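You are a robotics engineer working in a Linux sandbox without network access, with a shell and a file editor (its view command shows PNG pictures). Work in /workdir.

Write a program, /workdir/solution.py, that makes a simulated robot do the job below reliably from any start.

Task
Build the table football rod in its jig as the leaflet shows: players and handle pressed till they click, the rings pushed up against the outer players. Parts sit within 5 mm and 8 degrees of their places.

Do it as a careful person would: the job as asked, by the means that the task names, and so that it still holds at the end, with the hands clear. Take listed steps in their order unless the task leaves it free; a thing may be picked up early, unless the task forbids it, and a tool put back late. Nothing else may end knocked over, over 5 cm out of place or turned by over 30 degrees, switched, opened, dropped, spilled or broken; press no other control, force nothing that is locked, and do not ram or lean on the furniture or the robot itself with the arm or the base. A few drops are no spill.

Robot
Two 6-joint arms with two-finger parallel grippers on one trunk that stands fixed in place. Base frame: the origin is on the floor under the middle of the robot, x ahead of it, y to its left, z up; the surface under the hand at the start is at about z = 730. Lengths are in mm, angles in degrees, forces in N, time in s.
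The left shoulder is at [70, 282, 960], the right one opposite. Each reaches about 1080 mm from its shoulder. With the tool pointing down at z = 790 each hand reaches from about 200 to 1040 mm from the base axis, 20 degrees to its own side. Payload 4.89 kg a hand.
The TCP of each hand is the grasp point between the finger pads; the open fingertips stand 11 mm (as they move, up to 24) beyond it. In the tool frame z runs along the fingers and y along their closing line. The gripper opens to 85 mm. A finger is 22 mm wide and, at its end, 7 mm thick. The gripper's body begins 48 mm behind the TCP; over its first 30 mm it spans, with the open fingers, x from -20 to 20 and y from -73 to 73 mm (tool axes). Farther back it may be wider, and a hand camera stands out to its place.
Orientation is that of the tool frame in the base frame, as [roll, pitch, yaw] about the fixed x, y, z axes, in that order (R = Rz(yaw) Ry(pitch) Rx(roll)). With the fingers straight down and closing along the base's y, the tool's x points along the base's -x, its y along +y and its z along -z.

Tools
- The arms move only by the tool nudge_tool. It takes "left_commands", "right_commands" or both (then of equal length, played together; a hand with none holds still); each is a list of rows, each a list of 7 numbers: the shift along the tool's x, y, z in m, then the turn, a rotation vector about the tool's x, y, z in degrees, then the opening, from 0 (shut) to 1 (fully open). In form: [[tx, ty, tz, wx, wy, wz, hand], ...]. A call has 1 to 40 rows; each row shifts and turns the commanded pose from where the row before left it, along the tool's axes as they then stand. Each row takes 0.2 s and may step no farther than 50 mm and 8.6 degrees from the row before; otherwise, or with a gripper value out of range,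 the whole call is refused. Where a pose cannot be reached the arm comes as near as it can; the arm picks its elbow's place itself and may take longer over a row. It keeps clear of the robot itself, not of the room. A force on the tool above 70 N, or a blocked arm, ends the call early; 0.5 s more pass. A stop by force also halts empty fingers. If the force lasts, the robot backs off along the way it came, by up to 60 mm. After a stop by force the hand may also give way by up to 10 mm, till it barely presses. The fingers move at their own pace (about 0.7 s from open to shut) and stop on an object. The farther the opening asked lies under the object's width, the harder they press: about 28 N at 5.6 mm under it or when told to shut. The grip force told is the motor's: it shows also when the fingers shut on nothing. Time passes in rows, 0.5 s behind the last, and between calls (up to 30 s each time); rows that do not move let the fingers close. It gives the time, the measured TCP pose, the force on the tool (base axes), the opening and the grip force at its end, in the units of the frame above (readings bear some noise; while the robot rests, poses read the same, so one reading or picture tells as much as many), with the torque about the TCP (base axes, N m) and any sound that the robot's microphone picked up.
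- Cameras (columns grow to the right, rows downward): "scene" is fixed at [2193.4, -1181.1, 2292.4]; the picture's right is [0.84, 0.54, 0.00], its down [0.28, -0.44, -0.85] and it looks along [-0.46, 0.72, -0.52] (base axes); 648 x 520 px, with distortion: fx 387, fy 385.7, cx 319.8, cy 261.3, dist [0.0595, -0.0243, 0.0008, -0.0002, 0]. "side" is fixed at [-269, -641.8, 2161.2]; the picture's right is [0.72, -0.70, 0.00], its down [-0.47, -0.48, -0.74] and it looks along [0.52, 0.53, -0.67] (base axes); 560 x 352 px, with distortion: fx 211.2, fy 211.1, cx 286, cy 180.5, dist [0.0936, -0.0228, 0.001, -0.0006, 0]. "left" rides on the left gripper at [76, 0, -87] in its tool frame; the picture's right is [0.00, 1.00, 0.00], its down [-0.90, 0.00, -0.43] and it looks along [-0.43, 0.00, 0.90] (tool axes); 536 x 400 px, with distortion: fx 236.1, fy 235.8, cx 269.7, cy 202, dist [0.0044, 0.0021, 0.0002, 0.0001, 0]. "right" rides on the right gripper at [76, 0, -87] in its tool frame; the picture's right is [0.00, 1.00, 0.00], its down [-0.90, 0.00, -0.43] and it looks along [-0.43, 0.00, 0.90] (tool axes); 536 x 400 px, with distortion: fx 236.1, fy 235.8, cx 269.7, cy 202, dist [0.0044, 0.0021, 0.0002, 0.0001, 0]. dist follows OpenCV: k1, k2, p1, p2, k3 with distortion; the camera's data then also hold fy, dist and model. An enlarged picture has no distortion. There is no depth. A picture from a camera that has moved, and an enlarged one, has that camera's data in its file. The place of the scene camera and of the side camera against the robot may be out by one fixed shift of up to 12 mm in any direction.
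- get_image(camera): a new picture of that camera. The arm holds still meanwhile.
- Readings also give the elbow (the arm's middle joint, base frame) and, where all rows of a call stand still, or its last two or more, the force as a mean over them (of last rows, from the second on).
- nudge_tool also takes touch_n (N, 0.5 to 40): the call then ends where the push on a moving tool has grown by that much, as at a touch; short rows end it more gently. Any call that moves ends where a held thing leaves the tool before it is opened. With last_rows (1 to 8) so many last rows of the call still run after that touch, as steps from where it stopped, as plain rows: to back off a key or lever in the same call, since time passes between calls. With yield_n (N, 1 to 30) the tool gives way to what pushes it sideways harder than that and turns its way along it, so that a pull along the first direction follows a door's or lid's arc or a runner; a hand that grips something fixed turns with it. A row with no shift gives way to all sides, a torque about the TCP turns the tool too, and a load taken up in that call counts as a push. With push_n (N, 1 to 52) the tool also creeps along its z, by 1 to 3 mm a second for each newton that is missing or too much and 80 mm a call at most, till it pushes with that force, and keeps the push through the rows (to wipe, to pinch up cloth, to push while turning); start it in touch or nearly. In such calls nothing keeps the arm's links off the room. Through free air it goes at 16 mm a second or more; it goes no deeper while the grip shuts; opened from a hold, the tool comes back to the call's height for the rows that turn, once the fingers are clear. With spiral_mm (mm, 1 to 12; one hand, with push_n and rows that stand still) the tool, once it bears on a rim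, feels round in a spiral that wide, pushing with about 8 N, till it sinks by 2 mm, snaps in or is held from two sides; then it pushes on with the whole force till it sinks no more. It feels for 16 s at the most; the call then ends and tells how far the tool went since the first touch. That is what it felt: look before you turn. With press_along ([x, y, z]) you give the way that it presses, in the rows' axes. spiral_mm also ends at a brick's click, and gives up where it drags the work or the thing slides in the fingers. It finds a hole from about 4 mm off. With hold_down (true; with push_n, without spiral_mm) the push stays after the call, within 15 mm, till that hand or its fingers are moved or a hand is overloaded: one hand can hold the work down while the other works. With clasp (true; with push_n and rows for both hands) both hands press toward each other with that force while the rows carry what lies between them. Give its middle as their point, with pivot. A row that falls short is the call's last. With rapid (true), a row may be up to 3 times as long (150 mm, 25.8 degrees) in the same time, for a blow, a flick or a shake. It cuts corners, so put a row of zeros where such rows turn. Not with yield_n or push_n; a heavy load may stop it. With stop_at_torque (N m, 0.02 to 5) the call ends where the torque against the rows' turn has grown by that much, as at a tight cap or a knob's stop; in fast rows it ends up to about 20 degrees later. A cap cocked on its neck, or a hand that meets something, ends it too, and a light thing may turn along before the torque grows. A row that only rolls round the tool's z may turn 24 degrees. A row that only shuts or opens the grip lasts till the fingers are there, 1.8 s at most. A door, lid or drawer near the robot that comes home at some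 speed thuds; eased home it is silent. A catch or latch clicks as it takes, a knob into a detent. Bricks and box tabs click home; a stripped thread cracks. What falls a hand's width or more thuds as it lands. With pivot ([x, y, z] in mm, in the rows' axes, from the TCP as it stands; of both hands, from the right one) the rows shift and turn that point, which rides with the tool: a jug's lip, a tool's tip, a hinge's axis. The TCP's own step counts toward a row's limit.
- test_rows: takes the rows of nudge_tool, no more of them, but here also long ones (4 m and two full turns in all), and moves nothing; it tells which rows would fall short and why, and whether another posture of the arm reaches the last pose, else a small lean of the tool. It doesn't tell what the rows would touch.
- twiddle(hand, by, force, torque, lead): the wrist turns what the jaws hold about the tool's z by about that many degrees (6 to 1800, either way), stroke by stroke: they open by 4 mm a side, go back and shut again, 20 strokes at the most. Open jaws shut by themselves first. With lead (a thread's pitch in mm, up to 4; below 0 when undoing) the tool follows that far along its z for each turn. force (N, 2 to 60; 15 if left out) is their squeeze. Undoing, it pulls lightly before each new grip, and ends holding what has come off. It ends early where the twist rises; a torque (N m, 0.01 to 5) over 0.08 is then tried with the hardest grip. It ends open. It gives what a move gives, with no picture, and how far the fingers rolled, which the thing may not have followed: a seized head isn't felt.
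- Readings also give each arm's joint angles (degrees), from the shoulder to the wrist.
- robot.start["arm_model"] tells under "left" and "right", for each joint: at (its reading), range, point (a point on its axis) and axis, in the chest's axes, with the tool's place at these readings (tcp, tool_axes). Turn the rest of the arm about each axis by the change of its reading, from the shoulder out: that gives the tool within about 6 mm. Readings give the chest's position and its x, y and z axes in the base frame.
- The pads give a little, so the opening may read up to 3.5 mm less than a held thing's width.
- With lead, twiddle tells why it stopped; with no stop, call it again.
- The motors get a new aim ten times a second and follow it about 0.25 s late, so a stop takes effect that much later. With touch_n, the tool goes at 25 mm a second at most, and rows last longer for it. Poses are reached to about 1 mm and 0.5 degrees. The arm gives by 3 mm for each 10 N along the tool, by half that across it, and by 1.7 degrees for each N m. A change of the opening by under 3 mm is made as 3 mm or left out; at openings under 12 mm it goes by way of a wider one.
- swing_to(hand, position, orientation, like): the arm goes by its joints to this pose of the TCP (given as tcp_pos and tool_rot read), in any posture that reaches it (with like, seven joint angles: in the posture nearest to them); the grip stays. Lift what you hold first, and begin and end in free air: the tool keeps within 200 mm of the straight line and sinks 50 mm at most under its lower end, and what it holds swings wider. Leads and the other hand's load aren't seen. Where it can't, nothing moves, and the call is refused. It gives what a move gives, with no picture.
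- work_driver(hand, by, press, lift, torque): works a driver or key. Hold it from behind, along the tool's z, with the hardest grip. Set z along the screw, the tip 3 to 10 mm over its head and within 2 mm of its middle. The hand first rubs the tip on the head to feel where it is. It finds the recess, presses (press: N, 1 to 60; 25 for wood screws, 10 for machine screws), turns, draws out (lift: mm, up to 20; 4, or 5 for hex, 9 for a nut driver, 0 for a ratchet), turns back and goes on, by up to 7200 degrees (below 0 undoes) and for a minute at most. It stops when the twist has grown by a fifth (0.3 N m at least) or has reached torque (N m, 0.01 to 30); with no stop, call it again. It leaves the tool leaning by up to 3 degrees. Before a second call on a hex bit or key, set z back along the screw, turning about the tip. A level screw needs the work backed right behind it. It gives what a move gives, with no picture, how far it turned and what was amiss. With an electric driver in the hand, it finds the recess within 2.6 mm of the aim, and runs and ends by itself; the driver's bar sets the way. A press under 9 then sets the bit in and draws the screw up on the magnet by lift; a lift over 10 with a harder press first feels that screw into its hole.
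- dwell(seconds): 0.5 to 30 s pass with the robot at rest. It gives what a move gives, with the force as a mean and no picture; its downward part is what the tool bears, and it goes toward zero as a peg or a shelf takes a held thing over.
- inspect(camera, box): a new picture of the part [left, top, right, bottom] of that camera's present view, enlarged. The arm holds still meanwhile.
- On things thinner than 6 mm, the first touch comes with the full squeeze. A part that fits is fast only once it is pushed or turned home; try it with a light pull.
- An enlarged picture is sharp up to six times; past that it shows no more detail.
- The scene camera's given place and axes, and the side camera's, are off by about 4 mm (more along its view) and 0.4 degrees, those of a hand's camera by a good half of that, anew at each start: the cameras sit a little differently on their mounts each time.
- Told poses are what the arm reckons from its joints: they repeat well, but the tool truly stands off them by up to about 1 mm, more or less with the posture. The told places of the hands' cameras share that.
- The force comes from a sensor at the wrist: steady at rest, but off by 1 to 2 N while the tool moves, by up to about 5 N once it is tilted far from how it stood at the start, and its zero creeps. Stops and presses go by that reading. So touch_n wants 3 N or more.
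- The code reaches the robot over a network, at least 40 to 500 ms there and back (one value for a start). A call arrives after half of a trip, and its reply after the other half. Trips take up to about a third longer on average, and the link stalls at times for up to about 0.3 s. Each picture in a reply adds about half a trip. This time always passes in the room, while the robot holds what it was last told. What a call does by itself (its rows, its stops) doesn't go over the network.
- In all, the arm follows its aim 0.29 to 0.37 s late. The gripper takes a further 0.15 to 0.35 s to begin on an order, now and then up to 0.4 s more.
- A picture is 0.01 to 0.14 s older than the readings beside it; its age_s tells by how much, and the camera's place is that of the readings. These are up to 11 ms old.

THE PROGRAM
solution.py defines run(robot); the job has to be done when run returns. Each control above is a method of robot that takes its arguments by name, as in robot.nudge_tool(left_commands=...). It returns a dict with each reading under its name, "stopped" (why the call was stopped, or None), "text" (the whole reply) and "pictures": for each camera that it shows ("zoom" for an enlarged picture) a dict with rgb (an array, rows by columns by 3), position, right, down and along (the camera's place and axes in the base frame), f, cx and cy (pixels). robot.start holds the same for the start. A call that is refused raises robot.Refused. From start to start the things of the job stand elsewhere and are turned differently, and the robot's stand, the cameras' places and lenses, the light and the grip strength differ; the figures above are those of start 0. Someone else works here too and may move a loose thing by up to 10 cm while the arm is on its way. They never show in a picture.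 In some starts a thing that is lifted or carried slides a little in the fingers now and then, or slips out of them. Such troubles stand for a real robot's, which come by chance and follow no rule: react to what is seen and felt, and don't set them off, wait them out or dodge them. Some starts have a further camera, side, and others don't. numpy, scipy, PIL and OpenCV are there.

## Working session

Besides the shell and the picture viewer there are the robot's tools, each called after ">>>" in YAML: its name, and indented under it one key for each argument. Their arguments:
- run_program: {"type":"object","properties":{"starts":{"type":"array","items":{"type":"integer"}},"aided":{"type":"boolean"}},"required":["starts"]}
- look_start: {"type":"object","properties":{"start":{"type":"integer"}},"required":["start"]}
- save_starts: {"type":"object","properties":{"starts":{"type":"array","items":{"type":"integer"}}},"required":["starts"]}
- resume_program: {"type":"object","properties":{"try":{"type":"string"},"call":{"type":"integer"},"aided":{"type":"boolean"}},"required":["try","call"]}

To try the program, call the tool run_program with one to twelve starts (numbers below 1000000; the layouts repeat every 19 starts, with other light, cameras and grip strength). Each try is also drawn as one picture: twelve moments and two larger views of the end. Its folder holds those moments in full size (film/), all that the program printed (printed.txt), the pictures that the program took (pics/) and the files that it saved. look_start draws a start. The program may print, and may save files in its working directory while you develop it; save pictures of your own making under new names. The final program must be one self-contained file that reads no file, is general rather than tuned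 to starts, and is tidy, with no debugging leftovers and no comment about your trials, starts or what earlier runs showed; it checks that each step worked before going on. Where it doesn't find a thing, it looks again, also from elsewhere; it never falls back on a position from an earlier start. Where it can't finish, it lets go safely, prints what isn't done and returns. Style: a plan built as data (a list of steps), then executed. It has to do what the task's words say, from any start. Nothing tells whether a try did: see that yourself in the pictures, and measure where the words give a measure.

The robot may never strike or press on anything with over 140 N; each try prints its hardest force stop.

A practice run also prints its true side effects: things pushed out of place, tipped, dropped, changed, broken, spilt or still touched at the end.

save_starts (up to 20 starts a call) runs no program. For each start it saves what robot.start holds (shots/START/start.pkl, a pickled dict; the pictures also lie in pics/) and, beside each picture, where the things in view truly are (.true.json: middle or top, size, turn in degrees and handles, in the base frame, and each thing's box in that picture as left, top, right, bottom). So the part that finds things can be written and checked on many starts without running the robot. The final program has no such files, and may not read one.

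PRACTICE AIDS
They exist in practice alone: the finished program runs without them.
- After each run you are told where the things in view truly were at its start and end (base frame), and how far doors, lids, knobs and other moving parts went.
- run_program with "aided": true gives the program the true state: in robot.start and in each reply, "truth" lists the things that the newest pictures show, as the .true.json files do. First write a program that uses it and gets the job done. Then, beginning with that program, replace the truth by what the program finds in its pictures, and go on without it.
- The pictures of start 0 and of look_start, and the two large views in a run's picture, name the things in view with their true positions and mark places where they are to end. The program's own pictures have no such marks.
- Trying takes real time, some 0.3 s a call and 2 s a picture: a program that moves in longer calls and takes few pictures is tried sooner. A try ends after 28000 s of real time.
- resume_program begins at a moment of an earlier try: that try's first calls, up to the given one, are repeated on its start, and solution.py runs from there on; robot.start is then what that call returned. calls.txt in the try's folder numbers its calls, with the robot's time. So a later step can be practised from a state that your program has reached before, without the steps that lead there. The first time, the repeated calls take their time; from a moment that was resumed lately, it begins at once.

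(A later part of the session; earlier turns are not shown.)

>>> run_program:
  starts: [300,301,302,303,304,305,306,307,308,309]
  aided: true

```text
start 300: the program ran to its end; ended at 707 s after 464 calls; force stops 0; side effects: none; picture: runs/050_start300/film.png
truly, at the start (base frame, mm): player back shell middle [358.0, 329.0, 739.0], turned -154.0 degrees; player back shell middle [335.0, -250.0, 739.0], turned 9.0 degrees; player back shell middle [350.0, -395.0, 739.0], turned -93.0 degrees; football rod middle [631.0, -130.0, 758.0], turned 0.0 degrees; spacer middle [571.0, 24.0, 749.0], turned 0.0 degrees; buffer middle [572.0, -124.0, 751.0], turned 91.0 degrees; spacer middle [572.0, 99.0, 749.0], turned 0.0 degrees; buffer middle [572.0, -189.0, 751.0], turned -90.0 degrees; bearing middle [572.0, -45.0, 753.0], turned 180.0 degrees; player front shell middle [321.0, -40.0, 737.0], turned -46.0 degrees; player front shell middle [370.0, 177.0, 737.0], turned 81.0 degrees; player front shell middle [532.0, -451.0, 737.0], turned -89.0 degrees; rod handle middle [572.0, -305.0, 750.0], turned -2.0 degrees; leaflet middle [799.0, -142.0, 863.0], turned -87.0 degrees
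truly, at the end (base frame, mm): player back shell middle [456.0, 99.0, 770.0], turned -90.0 degrees; player back shell middle [456.0, -89.0, 770.0], turned -90.0 degrees; player back shell middle [456.0, -280.0, 770.0], turned -90.0 degrees; football rod middle [475.0, -123.0, 775.0], turned -180.0 degrees; spacer middle [476.0, -304.0, 774.0], turned 0.0 degrees; buffer middle [475.0, 143.0, 774.0], turned -1.0 degrees; spacer middle [474.0, 123.0, 774.0], turned 0.0 degrees; buffer middle [476.0, -324.0, 774.0], turned 0.0 degrees; bearing middle [476.0, -348.0, 774.0], turned -180.0 degrees; player front shell middle [456.0, -89.0, 782.0], turned -90.0 degrees; player front shell middle [456.0, 99.0, 782.0], turned -90.0 degrees; player front shell middle [456.0, -280.0, 782.0], turned -90.0 degrees; rod handle middle [476.0, -423.0, 774.0], turned 0.0 degrees
Trouble in 'lay the middle back shell': the back shell does not sink into its place
The rod is built.

start 301: the program ran to its end; ended at 675 s after 408 calls; force stops 0; side effects: none; picture: runs/050_start301/film.png
truly, at the start (base frame, mm): player back shell middle [439.0, 405.0, 739.0], turned -140.0 degrees; player back shell middle [383.0, -166.0, 739.0], turned 33.0 degrees; player back shell middle [420.0, -322.0, 739.0], turned 63.0 degrees; football rod middle [681.0, -30.0, 758.0], turned 0.0 degrees; spacer middle [622.0, 124.0, 749.0], turned 0.0 degrees; buffer middle [622.0, -24.0, 751.0], turned 91.0 degrees; spacer middle [622.0, 199.0, 749.0], turned 0.0 degrees; buffer middle [622.0, -89.0, 751.0], turned -90.0 degrees; bearing middle [622.0, 55.0, 753.0], turned 180.0 degrees; player front shell middle [441.0, 298.0, 737.0], turned 91.0 degrees; player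 front shell middle [371.0, 84.0, 737.0], turned 52.0 degrees; player front shell middle [483.0, -515.0, 737.0], turned -37.0 degrees; rod handle middle [622.0, -205.0, 750.0], turned -2.0 degrees; leaflet middle [814.0, -95.0, 863.0], turned -92.0 degrees
truly, at the end (base frame, mm): player back shell middle [506.0, 200.0, 770.0], turned -90.0 degrees; player back shell middle [506.0, 11.0, 770.0], turned -90.0 degrees; player back shell middle [506.0, -180.0, 770.0], turned -90.0 degrees; football rod middle [525.0, -23.0, 775.0], turned -180.0 degrees; spacer middle [525.0, -203.0, 774.0], turned 0.0 degrees; buffer middle [524.0, 243.0, 774.0], turned 180.0 degrees; spacer middle [524.0, 223.0, 774.0], turned 0.0 degrees; buffer middle [525.0, -223.0, 774.0], turned 0.0 degrees; bearing middle [525.0, -247.0, 774.0], turned -180.0 degrees; player front shell middle [506.0, 200.0, 782.0], turned -90.0 degrees; player front shell middle [506.0, 11.0, 782.0], turned -90.0 degrees; player front shell middle [506.0, -180.0, 782.0], turned -90.0 degrees; rod handle middle [525.0, -323.0, 774.0], turned 0.0 degrees; wash nozzle middle [420.0, -840.0, 746.0], turned -90.0 degrees; wash nozzle middle [480.0, -840.0, 746.0], turned -90.0 degrees; wash nozzle middle [540.0, -840.0, 746.0], turned -90.0 degrees
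Trouble in 'thread the right buffer': the buffer is not made out on the rod
The rod is built.

start 302: the program ran to its end; ended at 657 s after 378 calls; force stops 0; side effects: none; picture: runs/050_start302/film.png
truly, at the start (base frame, mm): player back shell middle [543.0, 272.0, 739.0], turned -101.0 degrees; player back shell middle [542.0, -304.0, 739.0], turned 79.0 degrees; player back shell middle [622.0, -455.0, 739.0], turned -13.0 degrees; football rod middle [781.0, -80.0, 758.0], turned 0.0 degrees; spacer middle [722.0, 74.0, 749.0], turned 0.0 degrees; buffer middle [722.0, -74.0, 751.0], turned 91.0 degrees; spacer middle [722.0, 149.0, 749.0], turned 0.0 degrees; buffer middle [722.0, -139.0, 751.0], turned -90.0 degrees; bearing middle [722.0, 5.0, 753.0], turned 180.0 degrees; player front shell middle [714.0, 279.0, 737.0], turned -17.0 degrees; player front shell middle [476.0, 152.0, 737.0], turned 164.0 degrees; player front shell middle [514.0, -465.0, 737.0], turned 49.0 degrees; rod handle middle [722.0, -255.0, 750.0], turned -2.0 degrees; leaflet middle [969.0, -119.0, 863.0], turned -87.0 degrees
truly, at the end (base frame, mm): player back shell middle [605.0, 150.0, 770.0], turned -90.0 degrees; player back shell middle [606.0, -39.0, 770.0], turned -90.0 degrees; player back shell middle [606.0, -230.0, 770.0], turned -90.0 degrees; football rod middle [625.0, -73.0, 775.0], turned -180.0 degrees; spacer middle [626.0, -253.0, 774.0], turned -9.0 degrees; buffer middle [624.0, 194.0, 774.0], turned -2.0 degrees; spacer middle [625.0, 174.0, 774.0], turned -1.0 degrees; buffer middle [625.0, -273.0, 774.0], turned -180.0 degrees; bearing middle [625.0, -297.0, 774.0], turned -180.0 degrees; player front shell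 middle [605.0, 150.0, 782.0], turned -90.0 degrees; player front shell middle [606.0, -39.0, 782.0], turned -90.0 degrees; player front shell middle [606.0, -230.0, 782.0], turned -90.0 degrees; rod handle middle [626.0, -373.0, 774.0], turned 1.0 degrees
The rod is built.

start 303: the program ran to its end; ended at 650 s after 399 calls; force stops 0; side effects: none; picture: runs/050_start303/film.png
truly, at the start (base frame, mm): player back shell middle [370.0, 328.0, 739.0], turned 141.0 degrees; player back shell middle [348.0, -118.0, 739.0], turned 53.0 degrees; player back shell middle [538.0, -396.0, 739.0], turned 177.0 degrees; football rod middle [681.0, -30.0, 758.0], turned 0.0 degrees; spacer middle [622.0, 124.0, 749.0], turned 0.0 degrees; buffer middle [622.0, -24.0, 751.0], turned 91.0 degrees; spacer middle [622.0, 199.0, 749.0], turned 0.0 degrees; buffer middle [622.0, -89.0, 751.0], turned -90.0 degrees; bearing middle [622.0, 55.0, 753.0], turned 180.0 degrees; player front shell middle [513.0, 325.0, 737.0], turned 60.0 degrees; player front shell middle [365.0, 105.0, 737.0], turned -4.0 degrees; player front shell middle [318.0, -324.0, 737.0], turned -13.0 degrees; rod handle middle [622.0, -205.0, 750.0], turned -2.0 degrees; leaflet middle [869.0, -17.0, 863.0], turned -90.0 degrees
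truly, at the end (base frame, mm): player back shell middle [507.0, 199.0, 770.0], turned -90.0 degrees; player back shell middle [506.0, 11.0, 770.0], turned -90.0 degrees; player back shell middle [506.0, -180.0, 770.0], turned -90.0 degrees; football rod middle [525.0, -23.0, 775.0], turned 180.0 degrees; spacer middle [525.0, -203.0, 774.0], turned 0.0 degrees; buffer middle [525.0, 242.0, 774.0], turned 180.0 degrees; spacer middle [526.0, 222.0, 774.0], turned 1.0 degrees; buffer middle [525.0, -223.0, 774.0], turned 0.0 degrees; bearing middle [525.0, -247.0, 774.0], turned 180.0 degrees; player front shell middle [507.0, 199.0, 782.0], turned -90.0 degrees; player front shell middle [506.0, 11.0, 782.0], turned -90.0 degrees; player front shell middle [506.0, -180.0, 782.0], turned -90.0 degrees; rod handle middle [525.0, -323.0, 774.0], turned 180.0 degrees; wash nozzle middle [420.0, -840.0, 746.0], turned -90.0 degrees; wash nozzle middle [480.0, -840.0, 746.0], turned -90.0 degrees; wash nozzle middle [540.0, -840.0, 746.0], turned -90.0 degrees
The rod is built.

start 304: the program ran to its end; ended at 789 s after 410 calls; force stops 0; side effects: none; picture: runs/050_start304/film.png
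truly, at the start (base frame, mm): player back shell middle [520.0, 353.0, 739.0], turned -62.0 degrees; player back shell middle [617.0, -378.0, 739.0], turned -135.0 degrees; player back shell middle [499.0, -356.0, 739.0], turned 172.0 degrees; football rod middle [781.0, -80.0, 758.0], turned 0.0 degrees; spacer middle [722.0, 74.0, 749.0], turned 0.0 degrees; buffer middle [722.0, -74.0, 751.0], turned 91.0 degrees; spacer middle [722.0, 149.0, 749.0], turned 0.0 degrees; buffer middle [722.0, -139.0, 751.0], turned -90.0 degrees; bearing middle [722.0, 5.0, 753.0], turned 180.0 degrees; player front shell middle [658.0, 320.0, 737.0], turned 35.0 degrees; player front shell middle [468.0, -1.0, 737.0], turned 134.0 degrees; player front shell middle [548.0, -565.0, 737.0], turned -18.0 degrees; rod handle middle [722.0, -255.0, 750.0], turned -2.0 degrees; leaflet middle [963.0, 23.0, 863.0], turned -92.0 degrees
truly, at the end (base frame, mm): player back shell middle [606.0, 149.0, 770.0], turned -90.0 degrees; player back shell middle [607.0, -230.0, 770.0], turned -90.0 degrees; player back shell middle [606.0, -39.0, 770.0], turned -90.0 degrees; football rod middle [625.0, -73.0, 775.0], turned -180.0 degrees; spacer middle [626.0, -253.0, 774.0], turned 0.0 degrees; buffer middle [624.0, 192.0, 774.0], turned 180.0 degrees; spacer middle [625.0, 172.0, 774.0], turned 1.0 degrees; buffer middle [626.0, -273.0, 774.0], turned 0.0 degrees; bearing middle [626.0, -297.0, 774.0], turned -180.0 degrees; player front shell middle [606.0, 149.0, 782.0], turned -90.0 degrees; player front shell middle [606.0, -39.0, 782.0], turned -90.0 degrees; player front shell middle [607.0, -230.0, 782.0], turned -90.0 degrees; rod handle middle [626.0, -373.0, 774.0], turned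 1.0 degrees
The rod is built.

start 305: the program ran to its end; ended at 636 s after 394 calls; force stops 0; side effects: none; picture: runs/050_start305/film.png
truly, at the start (base frame, mm): player back shell middle [395.0, 318.0, 739.0], turned -118.0 degrees; player back shell middle [344.0, -220.0, 739.0], turned -4.0 degrees; player back shell middle [558.0, -427.0, 739.0], turned 103.0 degrees; football rod middle [631.0, -80.0, 758.0], turned 0.0 degrees; spacer middle [572.0, 74.0, 749.0], turned 0.0 degrees; buffer middle [572.0, -74.0, 751.0], turned 91.0 degrees; spacer middle [572.0, 149.0, 749.0], turned 0.0 degrees; buffer middle [572.0, -139.0, 751.0], turned -90.0 degrees; bearing middle [572.0, 5.0, 753.0], turned 180.0 degrees; player front shell middle [325.0, 133.0, 737.0], turned 11.0 degrees; player front shell middle [307.0, -75.0, 737.0], turned -1.0 degrees; player front shell middle [323.0, -465.0, 737.0], turned 11.0 degrees; rod handle middle [572.0, -255.0, 750.0], turned -2.0 degrees; leaflet middle [770.0, -185.0, 863.0], turned -92.0 degrees; paper coaster middle [1075.0, 475.0, 1051.0], turned 180.0 degrees
truly, at the end (base frame, mm): player back shell middle [457.0, 149.0, 770.0], turned -90.0 degrees; player back shell middle [457.0, -39.0, 770.0], turned -90.0 degrees; player back shell middle [457.0, -230.0, 770.0], turned -90.0 degrees; football rod middle [476.0, -73.0, 775.0], turned -180.0 degrees; spacer middle [476.0, -253.0, 774.0], turned 0.0 degrees; buffer middle [475.0, 193.0, 774.0], turned -180.0 degrees; spacer middle [475.0, 173.0, 774.0], turned 0.0 degrees; buffer middle [476.0, -273.0, 774.0], turned 0.0 degrees; bearing middle [476.0, -297.0, 774.0], turned 180.0 degrees; player front shell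 middle [457.0, 149.0, 782.0], turned -90.0 degrees; player front shell middle [457.0, -39.0, 782.0], turned -90.0 degrees; player front shell middle [457.0, -230.0, 782.0], turned -90.0 degrees; rod handle middle [476.0, -373.0, 774.0], turned 0.0 degrees; wash nozzle middle [430.0, -890.0, 746.0], turned -90.0 degrees; wash nozzle middle [370.0, -890.0, 746.0], turned -90.0 degrees
The rod is built.

start 306: the program ran to its end; ended at 915 s after 562 calls; force stops 0; side effects: none; picture: runs/050_start306/film.png
truly, at the start (base frame, mm): player back shell middle [625.0, 392.0, 739.0], turned -97.0 degrees; player back shell middle [368.0, -32.0, 739.0], turned -180.0 degrees; player back shell middle [522.0, -351.0, 739.0], turned 146.0 degrees; football rod middle [681.0, -30.0, 758.0], turned 0.0 degrees; spacer middle [622.0, 124.0, 749.0], turned 0.0 degrees; buffer middle [622.0, -24.0, 751.0], turned 91.0 degrees; spacer middle [622.0, 199.0, 749.0], turned 0.0 degrees; buffer middle [622.0, -89.0, 751.0], turned -90.0 degrees; bearing middle [622.0, 55.0, 753.0], turned 180.0 degrees; player front shell middle [383.0, 187.0, 737.0], turned 148.0 degrees; player front shell middle [425.0, 291.0, 737.0], turned 88.0 degrees; player front shell middle [576.0, -498.0, 737.0], turned 107.0 degrees; rod handle middle [622.0, -205.0, 750.0], turned -2.0 degrees; leaflet middle [879.0, 87.0, 863.0], turned -88.0 degrees; paper coaster middle [1125.0, 525.0, 1051.0], turned 180.0 degrees
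truly, at the end (base frame, mm): player back shell middle [505.0, 199.0, 770.0], turned -90.0 degrees; player back shell middle [506.0, 11.0, 770.0], turned -90.0 degrees; player back shell middle [507.0, -180.0, 770.0], turned -90.0 degrees; football rod middle [525.0, -23.0, 775.0], turned -180.0 degrees; spacer middle [526.0, -203.0, 774.0], turned 0.0 degrees; buffer middle [524.0, 243.0, 774.0], turned 180.0 degrees; spacer middle [524.0, 223.0, 774.0], turned 0.0 degrees; buffer middle [526.0, -223.0, 774.0], turned -180.0 degrees; bearing middle [526.0, -247.0, 774.0], turned -180.0 degrees; player front shell middle [506.0, 11.0, 782.0], turned -90.0 degrees; player front shell middle [505.0, 200.0, 782.0], turned -90.0 degrees; player front shell middle [507.0, -180.0, 782.0], turned -90.0 degrees; rod handle middle [526.0, -323.0, 774.0], turned 0.0 degrees; wash nozzle middle [420.0, -840.0, 746.0], turned -90.0 degrees; wash nozzle middle [480.0, -840.0, 746.0], turned -90.0 degrees; wash nozzle middle [540.0, -840.0, 746.0], turned -90.0 degrees
Trouble in 'put the handle on': the handle does not go onto the rod
Trouble in 'put the handle on': the handle does not go onto the rod
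The rod is built.

start 307: the program ran to its end; ended at 584 s after 384 calls; force stops 0; side effects: none; picture: runs/050_start307/film.png
truly, at the start (base frame, mm): player back shell middle [709.0, 383.0, 739.0], turned 150.0 degrees; player back shell middle [477.0, -302.0, 739.0], turned -173.0 degrees; player back shell middle [446.0, -98.0, 739.0], turned -174.0 degrees; football rod middle [731.0, -30.0, 758.0], turned 0.0 degrees; spacer middle [672.0, 124.0, 749.0], turned 0.0 degrees; buffer middle [672.0, -24.0, 751.0], turned 91.0 degrees; spacer middle [672.0, 199.0, 749.0], turned 0.0 degrees; buffer middle [672.0, -89.0, 751.0], turned -90.0 degrees; bearing middle [672.0, 55.0, 753.0], turned 180.0 degrees; player front shell middle [425.0, 69.0, 737.0], turned 19.0 degrees; player front shell middle [444.0, 337.0, 737.0], turned 147.0 degrees; player front shell middle [543.0, -477.0, 737.0], turned -62.0 degrees; rod handle middle [672.0, -205.0, 750.0], turned -2.0 degrees; leaflet middle [916.0, -131.0, 863.0], turned -97.0 degrees
truly, at the end (base frame, mm): player back shell middle [556.0, 200.0, 770.0], turned -90.0 degrees; player back shell middle [557.0, -180.0, 770.0], turned -90.0 degrees; player back shell middle [556.0, 11.0, 770.0], turned -90.0 degrees; football rod middle [575.0, -23.0, 775.0], turned -180.0 degrees; spacer middle [576.0, -204.0, 774.0], turned 0.0 degrees; buffer middle [574.0, 243.0, 774.0], turned 180.0 degrees; spacer middle [574.0, 223.0, 774.0], turned 1.0 degrees; buffer middle [576.0, -224.0, 774.0], turned 0.0 degrees; bearing middle [576.0, -248.0, 774.0], turned 2.0 degrees; player front shell middle [556.0, 10.0, 782.0], turned -90.0 degrees; player front shell middle [556.0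, 200.0, 782.0], turned -90.0 degrees; player front shell middle [557.0, -180.0, 782.0], turned -90.0 degrees; rod handle middle [577.0, -323.0, 774.0], turned 0.0 degrees; wash nozzle middle [470.0, -840.0, 746.0], turned -90.0 degrees; wash nozzle middle [530.0, -840.0, 746.0], turned -90.0 degrees
The rod is built.

start 308: the program ran to its end; ended at 679 s after 381 calls; force stops 0; side effects: none; picture: runs/050_start308/film.png
truly, at the start (base frame, mm): player back shell middle [506.0, 353.0, 739.0], turned -69.0 degrees; player back shell middle [465.0, -185.0, 739.0], turned 160.0 degrees; player back shell middle [544.0, -400.0, 739.0], turned -169.0 degrees; football rod middle [781.0, -80.0, 758.0], turned 0.0 degrees; spacer middle [722.0, 74.0, 749.0], turned 0.0 degrees; buffer middle [722.0, -74.0, 751.0], turned 91.0 degrees; spacer middle [722.0, 149.0, 749.0], turned 0.0 degrees; buffer middle [722.0, -139.0, 751.0], turned -90.0 degrees; bearing middle [722.0, 5.0, 753.0], turned 180.0 degrees; player front shell middle [462.0, 145.0, 737.0], turned 150.0 degrees; player front shell middle [478.0, -32.0, 737.0], turned -171.0 degrees; player front shell middle [584.0, -560.0, 737.0], turned -125.0 degrees; rod handle middle [722.0, -255.0, 750.0], turned -2.0 degrees
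truly, at the end (base frame, mm): player back shell middle [606.0, 149.0, 770.0], turned -90.0 degrees; player back shell middle [606.0, -39.0, 770.0], turned -90.0 degrees; player back shell middle [607.0, -230.0, 770.0], turned -90.0 degrees; football rod middle [625.0, -73.0, 775.0], turned -180.0 degrees; spacer middle [626.0, -253.0, 774.0], turned 0.0 degrees; buffer middle [624.0, 192.0, 774.0], turned 0.0 degrees; spacer middle [624.0, 172.0, 774.0], turned 0.0 degrees; buffer middle [626.0, -273.0, 774.0], turned 163.0 degrees; bearing middle [626.0, -297.0, 774.0], turned 1.0 degrees; player front shell middle [606.0, 149.0, 782.0], turned -90.0 degrees; player front shell middle [606.0, -39.0, 782.0], turned -90.0 degrees; player front shell middle [607.0, -230.0, 782.0], turned -90.0 degrees; rod handle middle [627.0, -373.0, 774.0], turned 1.0 degrees
The rod is built.

start 309: the program ran to its end; ended at 782 s after 488 calls; force stops 0; side effects: none; picture: runs/050_start309/film.png
truly, at the start (base frame, mm): player back shell middle [522.0, 232.0, 739.0], turned 36.0 degrees; player back shell middle [465.0, -347.0, 739.0], turned 140.0 degrees; player back shell middle [674.0, -445.0, 739.0], turned -119.0 degrees; football rod middle [781.0, -130.0, 758.0], turned 0.0 degrees; spacer middle [721.0, 24.0, 749.0], turned 0.0 degrees; buffer middle [722.0, -124.0, 751.0], turned 91.0 degrees; spacer middle [722.0, 99.0, 749.0], turned 0.0 degrees; buffer middle [722.0, -189.0, 751.0], turned -90.0 degrees; bearing middle [722.0, -45.0, 753.0], turned 180.0 degrees; player front shell middle [663.0, 246.0, 737.0], turned -24.0 degrees; player front shell middle [461.0, 65.0, 737.0], turned 16.0 degrees; player front shell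 middle [589.0, -583.0, 737.0], turned -75.0 degrees; rod handle middle [722.0, -305.0, 750.0], turned -2.0 degrees
truly, at the end (base frame, mm): player back shell middle [607.0, 99.0, 770.0], turned -90.0 degrees; player back shell middle [606.0, -89.0, 770.0], turned -90.0 degrees; player back shell middle [606.0, -280.0, 770.0], turned -90.0 degrees; football rod middle [625.0, -123.0, 775.0], turned 180.0 degrees; spacer middle [625.0, -303.0, 774.0], turned 0.0 degrees; buffer middle [625.0, 142.0, 774.0], turned 5.0 degrees; spacer middle [625.0, 122.0, 774.0], turned 2.0 degrees; buffer middle [625.0, -323.0, 774.0], turned 180.0 degrees; bearing middle [625.0, -347.0, 774.0], turned 180.0 degrees; player front shell middle [607.0, 99.0, 782.0], turned -90.0 degrees; player front shell middle [606.0, -89.0, 782.0], turned -90.0 degrees; player front shell middle [606.0, -280.0, 782.0], turned -89.0 degrees; rod handle middle [625.0, -423.0, 774.0], turned 0.0 degrees
Trouble in 'lay the middle back shell': the back shell does not sink into its place
The rod is built.
```

```bash
cd /workdir && sed -n '/STEP put the handle on/,/STEP press the handle/p' runs/050_start306/notes.txt | cut -c1-150 | grep -v "^rod"; echo; sed -n '/STEP thread the right buffer/,/STEP thread the bearing/p' runs/050_start301/notes.txt | cut -c1-150
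```

```text
STEP put the handle on
look handle (-0.0 0.9 0.2 | 0.0 0.0 -1.1) 0.91
look handle (-0.2 -0.1 0.4 | 0.0 0.0 0.0) 1.01
grasp right (621.4 -219.9 766.5 | -127.3 -127.1 0.2) 32.00 hold (15.0 0.0 15.7 | 0.0 180.0 0.0) 0.00
      TRUE rod handle [524.0, -388.0, 774.0] -94.00 90 [758.0, 790.0]
load handle (-0.5 0.2 -0.4 | 0.0 -0.4 -0.3) 0.97 wide (-0.4 0.2 -1.4 | 0.0 -0.5 -0.3) 0.97
enter 0 0 (0.4 0.1 -0.2 | -0.2 -0.2 0.3) [0.0 -1.4 0.4]
      TRUE rod handle [523.0, -385.0, 775.0] 82.00 90 [758.0, 791.0]
load handle (0.0 0.2 -0.3 | -0.0 -0.2 -0.1) 0.97 wide (0.1 0.2 -1.3 | -0.0 -0.1 -0.1) 0.97
enter 0 1.50 (0.3 0.5 -1.1 | 0.3 0.0 -0.1) [0.1 -1.6 -0.3]
load handle (0.2 -0.1 -0.3 | -0.0 -0.0 -0.1) 0.97 wide (0.3 -0.1 -0.9 | 0.0 0.1 -0.1) 0.97
enter 0 -1.50 (0.0 0.1 0.9 | -0.2 -0.3 -0.1) [-0.9 -2.0 -0.1]
load handle (0.1 -0.1 -0.1 | -0.0 0.1 0.0) 0.97 wide (0.1 -0.1 -0.2 | -0.0 0.1 0.0) 0.97
enter 1 0 (0.1 1.3 -0.3 | -0.2 -0.0 -0.1) [-0.1 -1.7 0.2]
load handle (0.0 0.1 -0.2 | 0.0 -0.1 0.0) 0.97 wide (0.1 0.1 -1.1 | -0.0 0.0 -0.0) 0.97
enter -1 0 (-0.1 -0.8 0.4 | 0.3 0.2 -0.1) [-0.9 -2.1 0.3]
load handle (0.0 -0.2 0.0 | 0.0 0.1 -0.0) 0.97 wide (-0.0 -0.2 0.4 | 0.0 0.2 0.0) 0.97
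enter 0 3 (-0.9 0.2 -3.6 | -0.1 -0.3 -0.0) [-0.8 -2.3 0.1]
      TRUE rod handle [525.0, -384.0, 779.0] -25.00 90 [763.0, 795.0]
load handle (0.2 0.2 -0.2 | 0.0 -0.1 -0.0) 0.98 wide (0.2 0.2 -0.5 | 0.0 -0.1 -0.0) 0.98
enter 0 -3 (-1.0 -0.3 3.6 | -0.2 0.2 0.5) [-0.2 -2.1 0.3]
      TRUE rod handle [523.0, -384.0, 772.0] 86.00 90 [756.0, 789.0]
load handle (-0.1 0.1 0.0 | 0.0 0.0 0.0) 0.97 wide (-0.1 0.1 -0.0 | 0.0 0.0 0.0) 0.97
enter 1 2 (-0.3 1.6 -1.8 | 0.3 0.2 -0.0) [-0.5 -1.3 0.0]
load handle (-0.2 -0.2 -0.2 | 0.0 -0.1 0.1) 0.97 wide (-0.6 -0.2 1.8 | -0.0 -5.0 0.1) 0.77
enter 1 -2 (0.2 1.0 2.0 | -0.2 -0.1 -0.1) [-0.6 -1.7 0.6]
load handle (0.2 -0.3 0.0 | 0.0 0.0 0.1) 0.97 wide (-0.3 -0.2 2.1 | -0.0 -4.9 0.1) 0.77
enter -1 2 (0.0 -1.7 -2.2 | -0.2 -0.1 -0.3) [-0.2 -1.4 0.6]
load handle (0.1 0.4 -0.0 | 0.0 0.0 -0.1) 0.97 wide (0.1 0.4 -0.0 | -0.0 0.1 -0.1) 0.97
enter -1 -2 (0.1 -0.8 2.2 | 0.4 -0.3 0.4) [-0.6 -1.9 0.4]
load handle (0.0 -0.0 -0.1 | -0.0 -0.0 0.1) 0.97 wide (0.0 -0.0 -0.2 | 0.0 0.0 0.1) 0.97
enter 0 4.50 (-0.2 0.0 -4.3 | -0.1 -0.1 -0.2) [-0.6 -1.1 -0.1]
Trouble in 'put the handle on': the handle does not go onto the rod
STEP put the handle on
   looks handle (620.8 -199.8 752.3 | -3.6 -6.7 -92.9) 0.57
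examine handle (622.4 -205.7 749.9 | -0.0 -0.0 -90.6) -> (622.3 -205.9 750.3 | 7.3 -7.5 -90.3) 0.73
      TRUTH ([622.0, -206.0, 750.0], -179.0, 90, [734.0, 766.0])
look handle (0.1 -0.5 -0.5 | -0.0 -0.8 0.1) 1.03
look handle (-0.4 0.3 0.6 | -0.0 0.1 0.0) 0.94
grasp right (622.9 -220.1 766.3 | -126.7 -125.6 3.7) 32.00 hold (15.0 0.0 15.7 | 0.0 180.0 0.0) 0.00
load handle (-0.2 0.1 -0.1 | 0.0 0.3 0.1) 0.97 wide (-0.2 0.1 -0.5 | 0.0 0.5 0.1) 0.97
enter 0 0 (-0.2 0.5 -0.3 | 0.1 0.1 0.0) [-0.3 -1.8 0.7]
load handle (0.1 -0.2 -0.2 | -0.0 0.0 0.0) 0.98 wide (0.1 -0.2 -0.5 | -0.0 0.1 -0.0) 0.98
enter 0 1.50 (-0.6 -0.4 -1.5 | -0.3 -0.1 0.0) [-0.3 -1.7 0.4]
load handle (0.1 0.2 -0.1 | 0.0 0.0 -0.1) 0.98 wide (0.1 0.2 -0.4 | -0.0 0.1 -0.1) 0.98
enter 0 -1.50 (0.1 0.5 1.9 | 0.2 -0.2 0.1) [0.0 -2.2 -0.1]
load handle (-0.3 -0.1 -0.1 | 0.0 0.0 -0.0) 0.97 wide (-0.3 -0.1 -0.2 | 0.0 0.1 -0.0) 0.97
enter 1 0 (-0.7 0.6 -0.3 | -0.2 0.2 -0.3) [-0.8 -2.5 0.0]
load handle (0.2 -0.1 -0.1 | -0.0 0.0 -0.0) 0.97 wide (0.3 -0.1 -0.3 | -0.0 0.0 -0.0) 0.97
enter -1 0 (0.1 -1.1 0.3 | -0.2 -0.2 0.2) [0.3 -1.9 0.6]
load handle (0.6 -0.0 -0.0 | 0.0 0.0 -0.0) 0.97 wide (0.6 0.0 -0.2 | -0.0 0.1 -0.0) 0.97
enter 0 3 (-1.7 0.5 -3.2 | 0.2 0.1 -0.3) [0.1 -1.8 0.2]
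load handle (-0.5 0.2 0.0 | 0.0 -0.0 -0.1) 0.98 wide (-0.5 0.2 0.1 | 0.0 -0.0 -0.1) 0.98
enter 0 -3 (0.1 -0.4 3.0 | -0.3 -0.0 0.3) [0.0 -1.6 -0.8]
load handle (-0.2 -0.1 0.0 | -0.0 0.1 0.0) 0.97 wide (-0.2 -0.1 -0.0 | -0.0 0.1 0.0) 0.97
enter 1 2 (-1.1 1.7 -1.9 | 0.2 0.0 -0.2) [-0.2 -2.1 -0.1]
load handle (0.0 0.0 -0.1 | 0.0 -0.1 -0.1) 0.98 wide (0.0 0.0 -0.2 | 0.0 -0.1 -0.1) 0.98
enter 1 -2 (-0.9 1.2 1.6 | 0.2 -0.1 -0.1) [-0.2 -1.6 -0.3]
load handle (-0.5 -0.0 0.0 | -0.0 0.0 0.0) 0.98 wide (-0.5 -0.0 -0.0 | -0.0 0.1 0.0) 0.98
enter -1 2 (-0.5 -1.5 -1.6 | -0.3 -0.0 0.4) [-0.4 -2.1 0.2]
      TRUE rod handle [522.0, -384.0, 778.0] 3.00 90 [760.0, 795.0]
load handle (0.7 0.2 -0.0 | -0.0 0.0 -0.1) 0.98 wide (0.7 0.2 -0.1 | 0.0 0.0 -0.1) 0.98
enter -1 -2 (-0.1 -1.1 2.6 | 0.2 -0.1 -0.1) [0.0 -1.8 -0.3]
load handle (-0.1 -0.4 0.1 | -0.0 0.0 0.1) 0.97 wide (-0.6 -0.3 2.4 | -0.0 -5.5 0.1) 0.65
enter 0 4.50 (-1.1 0.1 -4.5 | -0.3 -0.1 -0.2) [0.2 -2.0 -0.8]
Trouble in 'put the handle on': the handle does not go onto the rod
STEP put the handle on
   looks handle (617.4 -205.0 751.7 | 1.2 -3.6 -89.8) 0.57
examine handle (621.9 -206.4 749.9 | -0.0 -0.0 -90.7) -> (619.6 -206.4 750.6 | 15.6 -14.5 -85.9) 0.60
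      TRUTH ([622.0, -206.0, 750.0], -1.0, 90, [734.0, 766.0])
look handle (0.4 1.8 -2.0 | -0.0 -2.7 -3.0) 1.00
look handle (-0.4 0.5 0.9 | 0.0 0.7 -0.1) 1.01
grasp right (623.0 -221.1 765.7 | -125.5 -124.8 5.6) 31.70 hold (15.0 0.0 15.7 | 0.0 180.0 0.0) 0.00
load handle (0.5 -0.0 -0.3 | 0.0 0.1 -0.2) 0.96 wide (0.6 -0.0 -1.1 | -0.0 0.3 -0.2) 0.96
enter 0 0 (-0.5 0.2 -0.8 | 0.0 -0.2 0.3) [0.6 -2.4 0.1]
load handle (-0.6 0.2 -0.2 | -0.0 -0.0 -0.1) 0.97 wide (-0.5 0.3 -1.0 | 0.0 0.1 -0.1) 0.97
enter 0 1.50 (-1.0 -0.0 -0.8 | 0.0 0.1 -0.1) [0.3 -2.6 -0.2]
load handle (-0.0 -0.2 -0.2 | -0.0 -0.0 -0.0) 0.97 wide (0.0 -0.2 -0.7 | -0.0 0.1 -0.0) 0.97
enter 0 -1.50 (12.1 0.7 1.0 | 0.0 -0.3 -0.1) [0.4 -1.2 0.3]
slide (0.9 -0.1 -0.8 | 0.0 -0.2 -0.1) [0.4 -1.2 -0.1]
      TRUE rod handle [526.0, -326.0, 774.0] 9.00 91 [755.0, 793.0]
gap handle (0.1 1.5 -1.9 | -0.0 -0.3 0.4) 1.03 0.00
AT call 526 cpu 93.76 MB 263
STEP press the handle home

STEP thread the right buffer
look buffer (-0.2 0.5 1.4 | 0.0 0.0 0.6) 1.10
look buffer (0.5 -0.0 0.0 | 0.0 0.0 -0.0) 1.03
grasp right (621.8 -89.1 766.3 | -127.1 -126.9 -0.2) 31.90 hold (-0.0 0.0 15.6 | 0.0 180.0 0.0) 0.00
      TRUE buffer [525.0, -351.0, 775.0] -51.00 89 [758.0, 792.0]
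load buffer (0.6 0.2 -0.1 | 0.0 -0.5 -0.0) 0.83 wide (0.3 0.2 0.4 | -0.0 -1.0 -0.0) 0.82
rod (0.3 -1.0 0.0 | -0.0 0.0 0.0) 0.99
enter 0 0 (12.0 0.4 0.3 | -0.2 0.1 0.1) [-0.6 -0.7 -0.6]
      TRUE buffer [524.0, -327.0, 775.0] -2.00 90 [758.0, 792.0]
load buffer (-0.3 -0.1 -0.2 | -0.0 -0.1 0.0) 0.81 wide (-0.2 -0.1 -0.2 | 0.0 -0.1 0.0) 0.82
slide (-66.2 0.1 -0.6 | 0.4 0.0 0.1) [-0.6 -0.8 -0.6]
slide (0.3 0.4 -0.4 | -0.1 -0.1 0.1) [-1.0 -1.1 -1.0]
      TRUE buffer [525.0, 248.0, 774.0] 180.00 90 [757.0, 791.0]
      TRUE buffer [524.0, -246.0, 774.0] 0.00 90 [753.0, 794.0]
Trouble in 'thread the right buffer': the buffer is not made out on the rod
STEP thread the right buffer
   looks buffer (521.9 -246.2 778.7 | 0.2 -19.4 -88.9) 0.72
   looks buffer (519.7 -247.4 783.0 | -2.3 -27.3 -61.4) 0.75
examine buffer (524.1 -223.2 749.6 | -0.0 -0.0 -90.1) -> (523.9 -245.7 774.1 | 0.5 1.7 89.1) 0.87
      TRUTH ([525.0, 248.0, 774.0], 180.0, 90, [757.0, 791.0]) ([524.0, -246.0, 774.0], 0.0, 90, [753.0, 794.0])
AT call 340 cpu 77.55 MB 265
STEP thread the bearing
```

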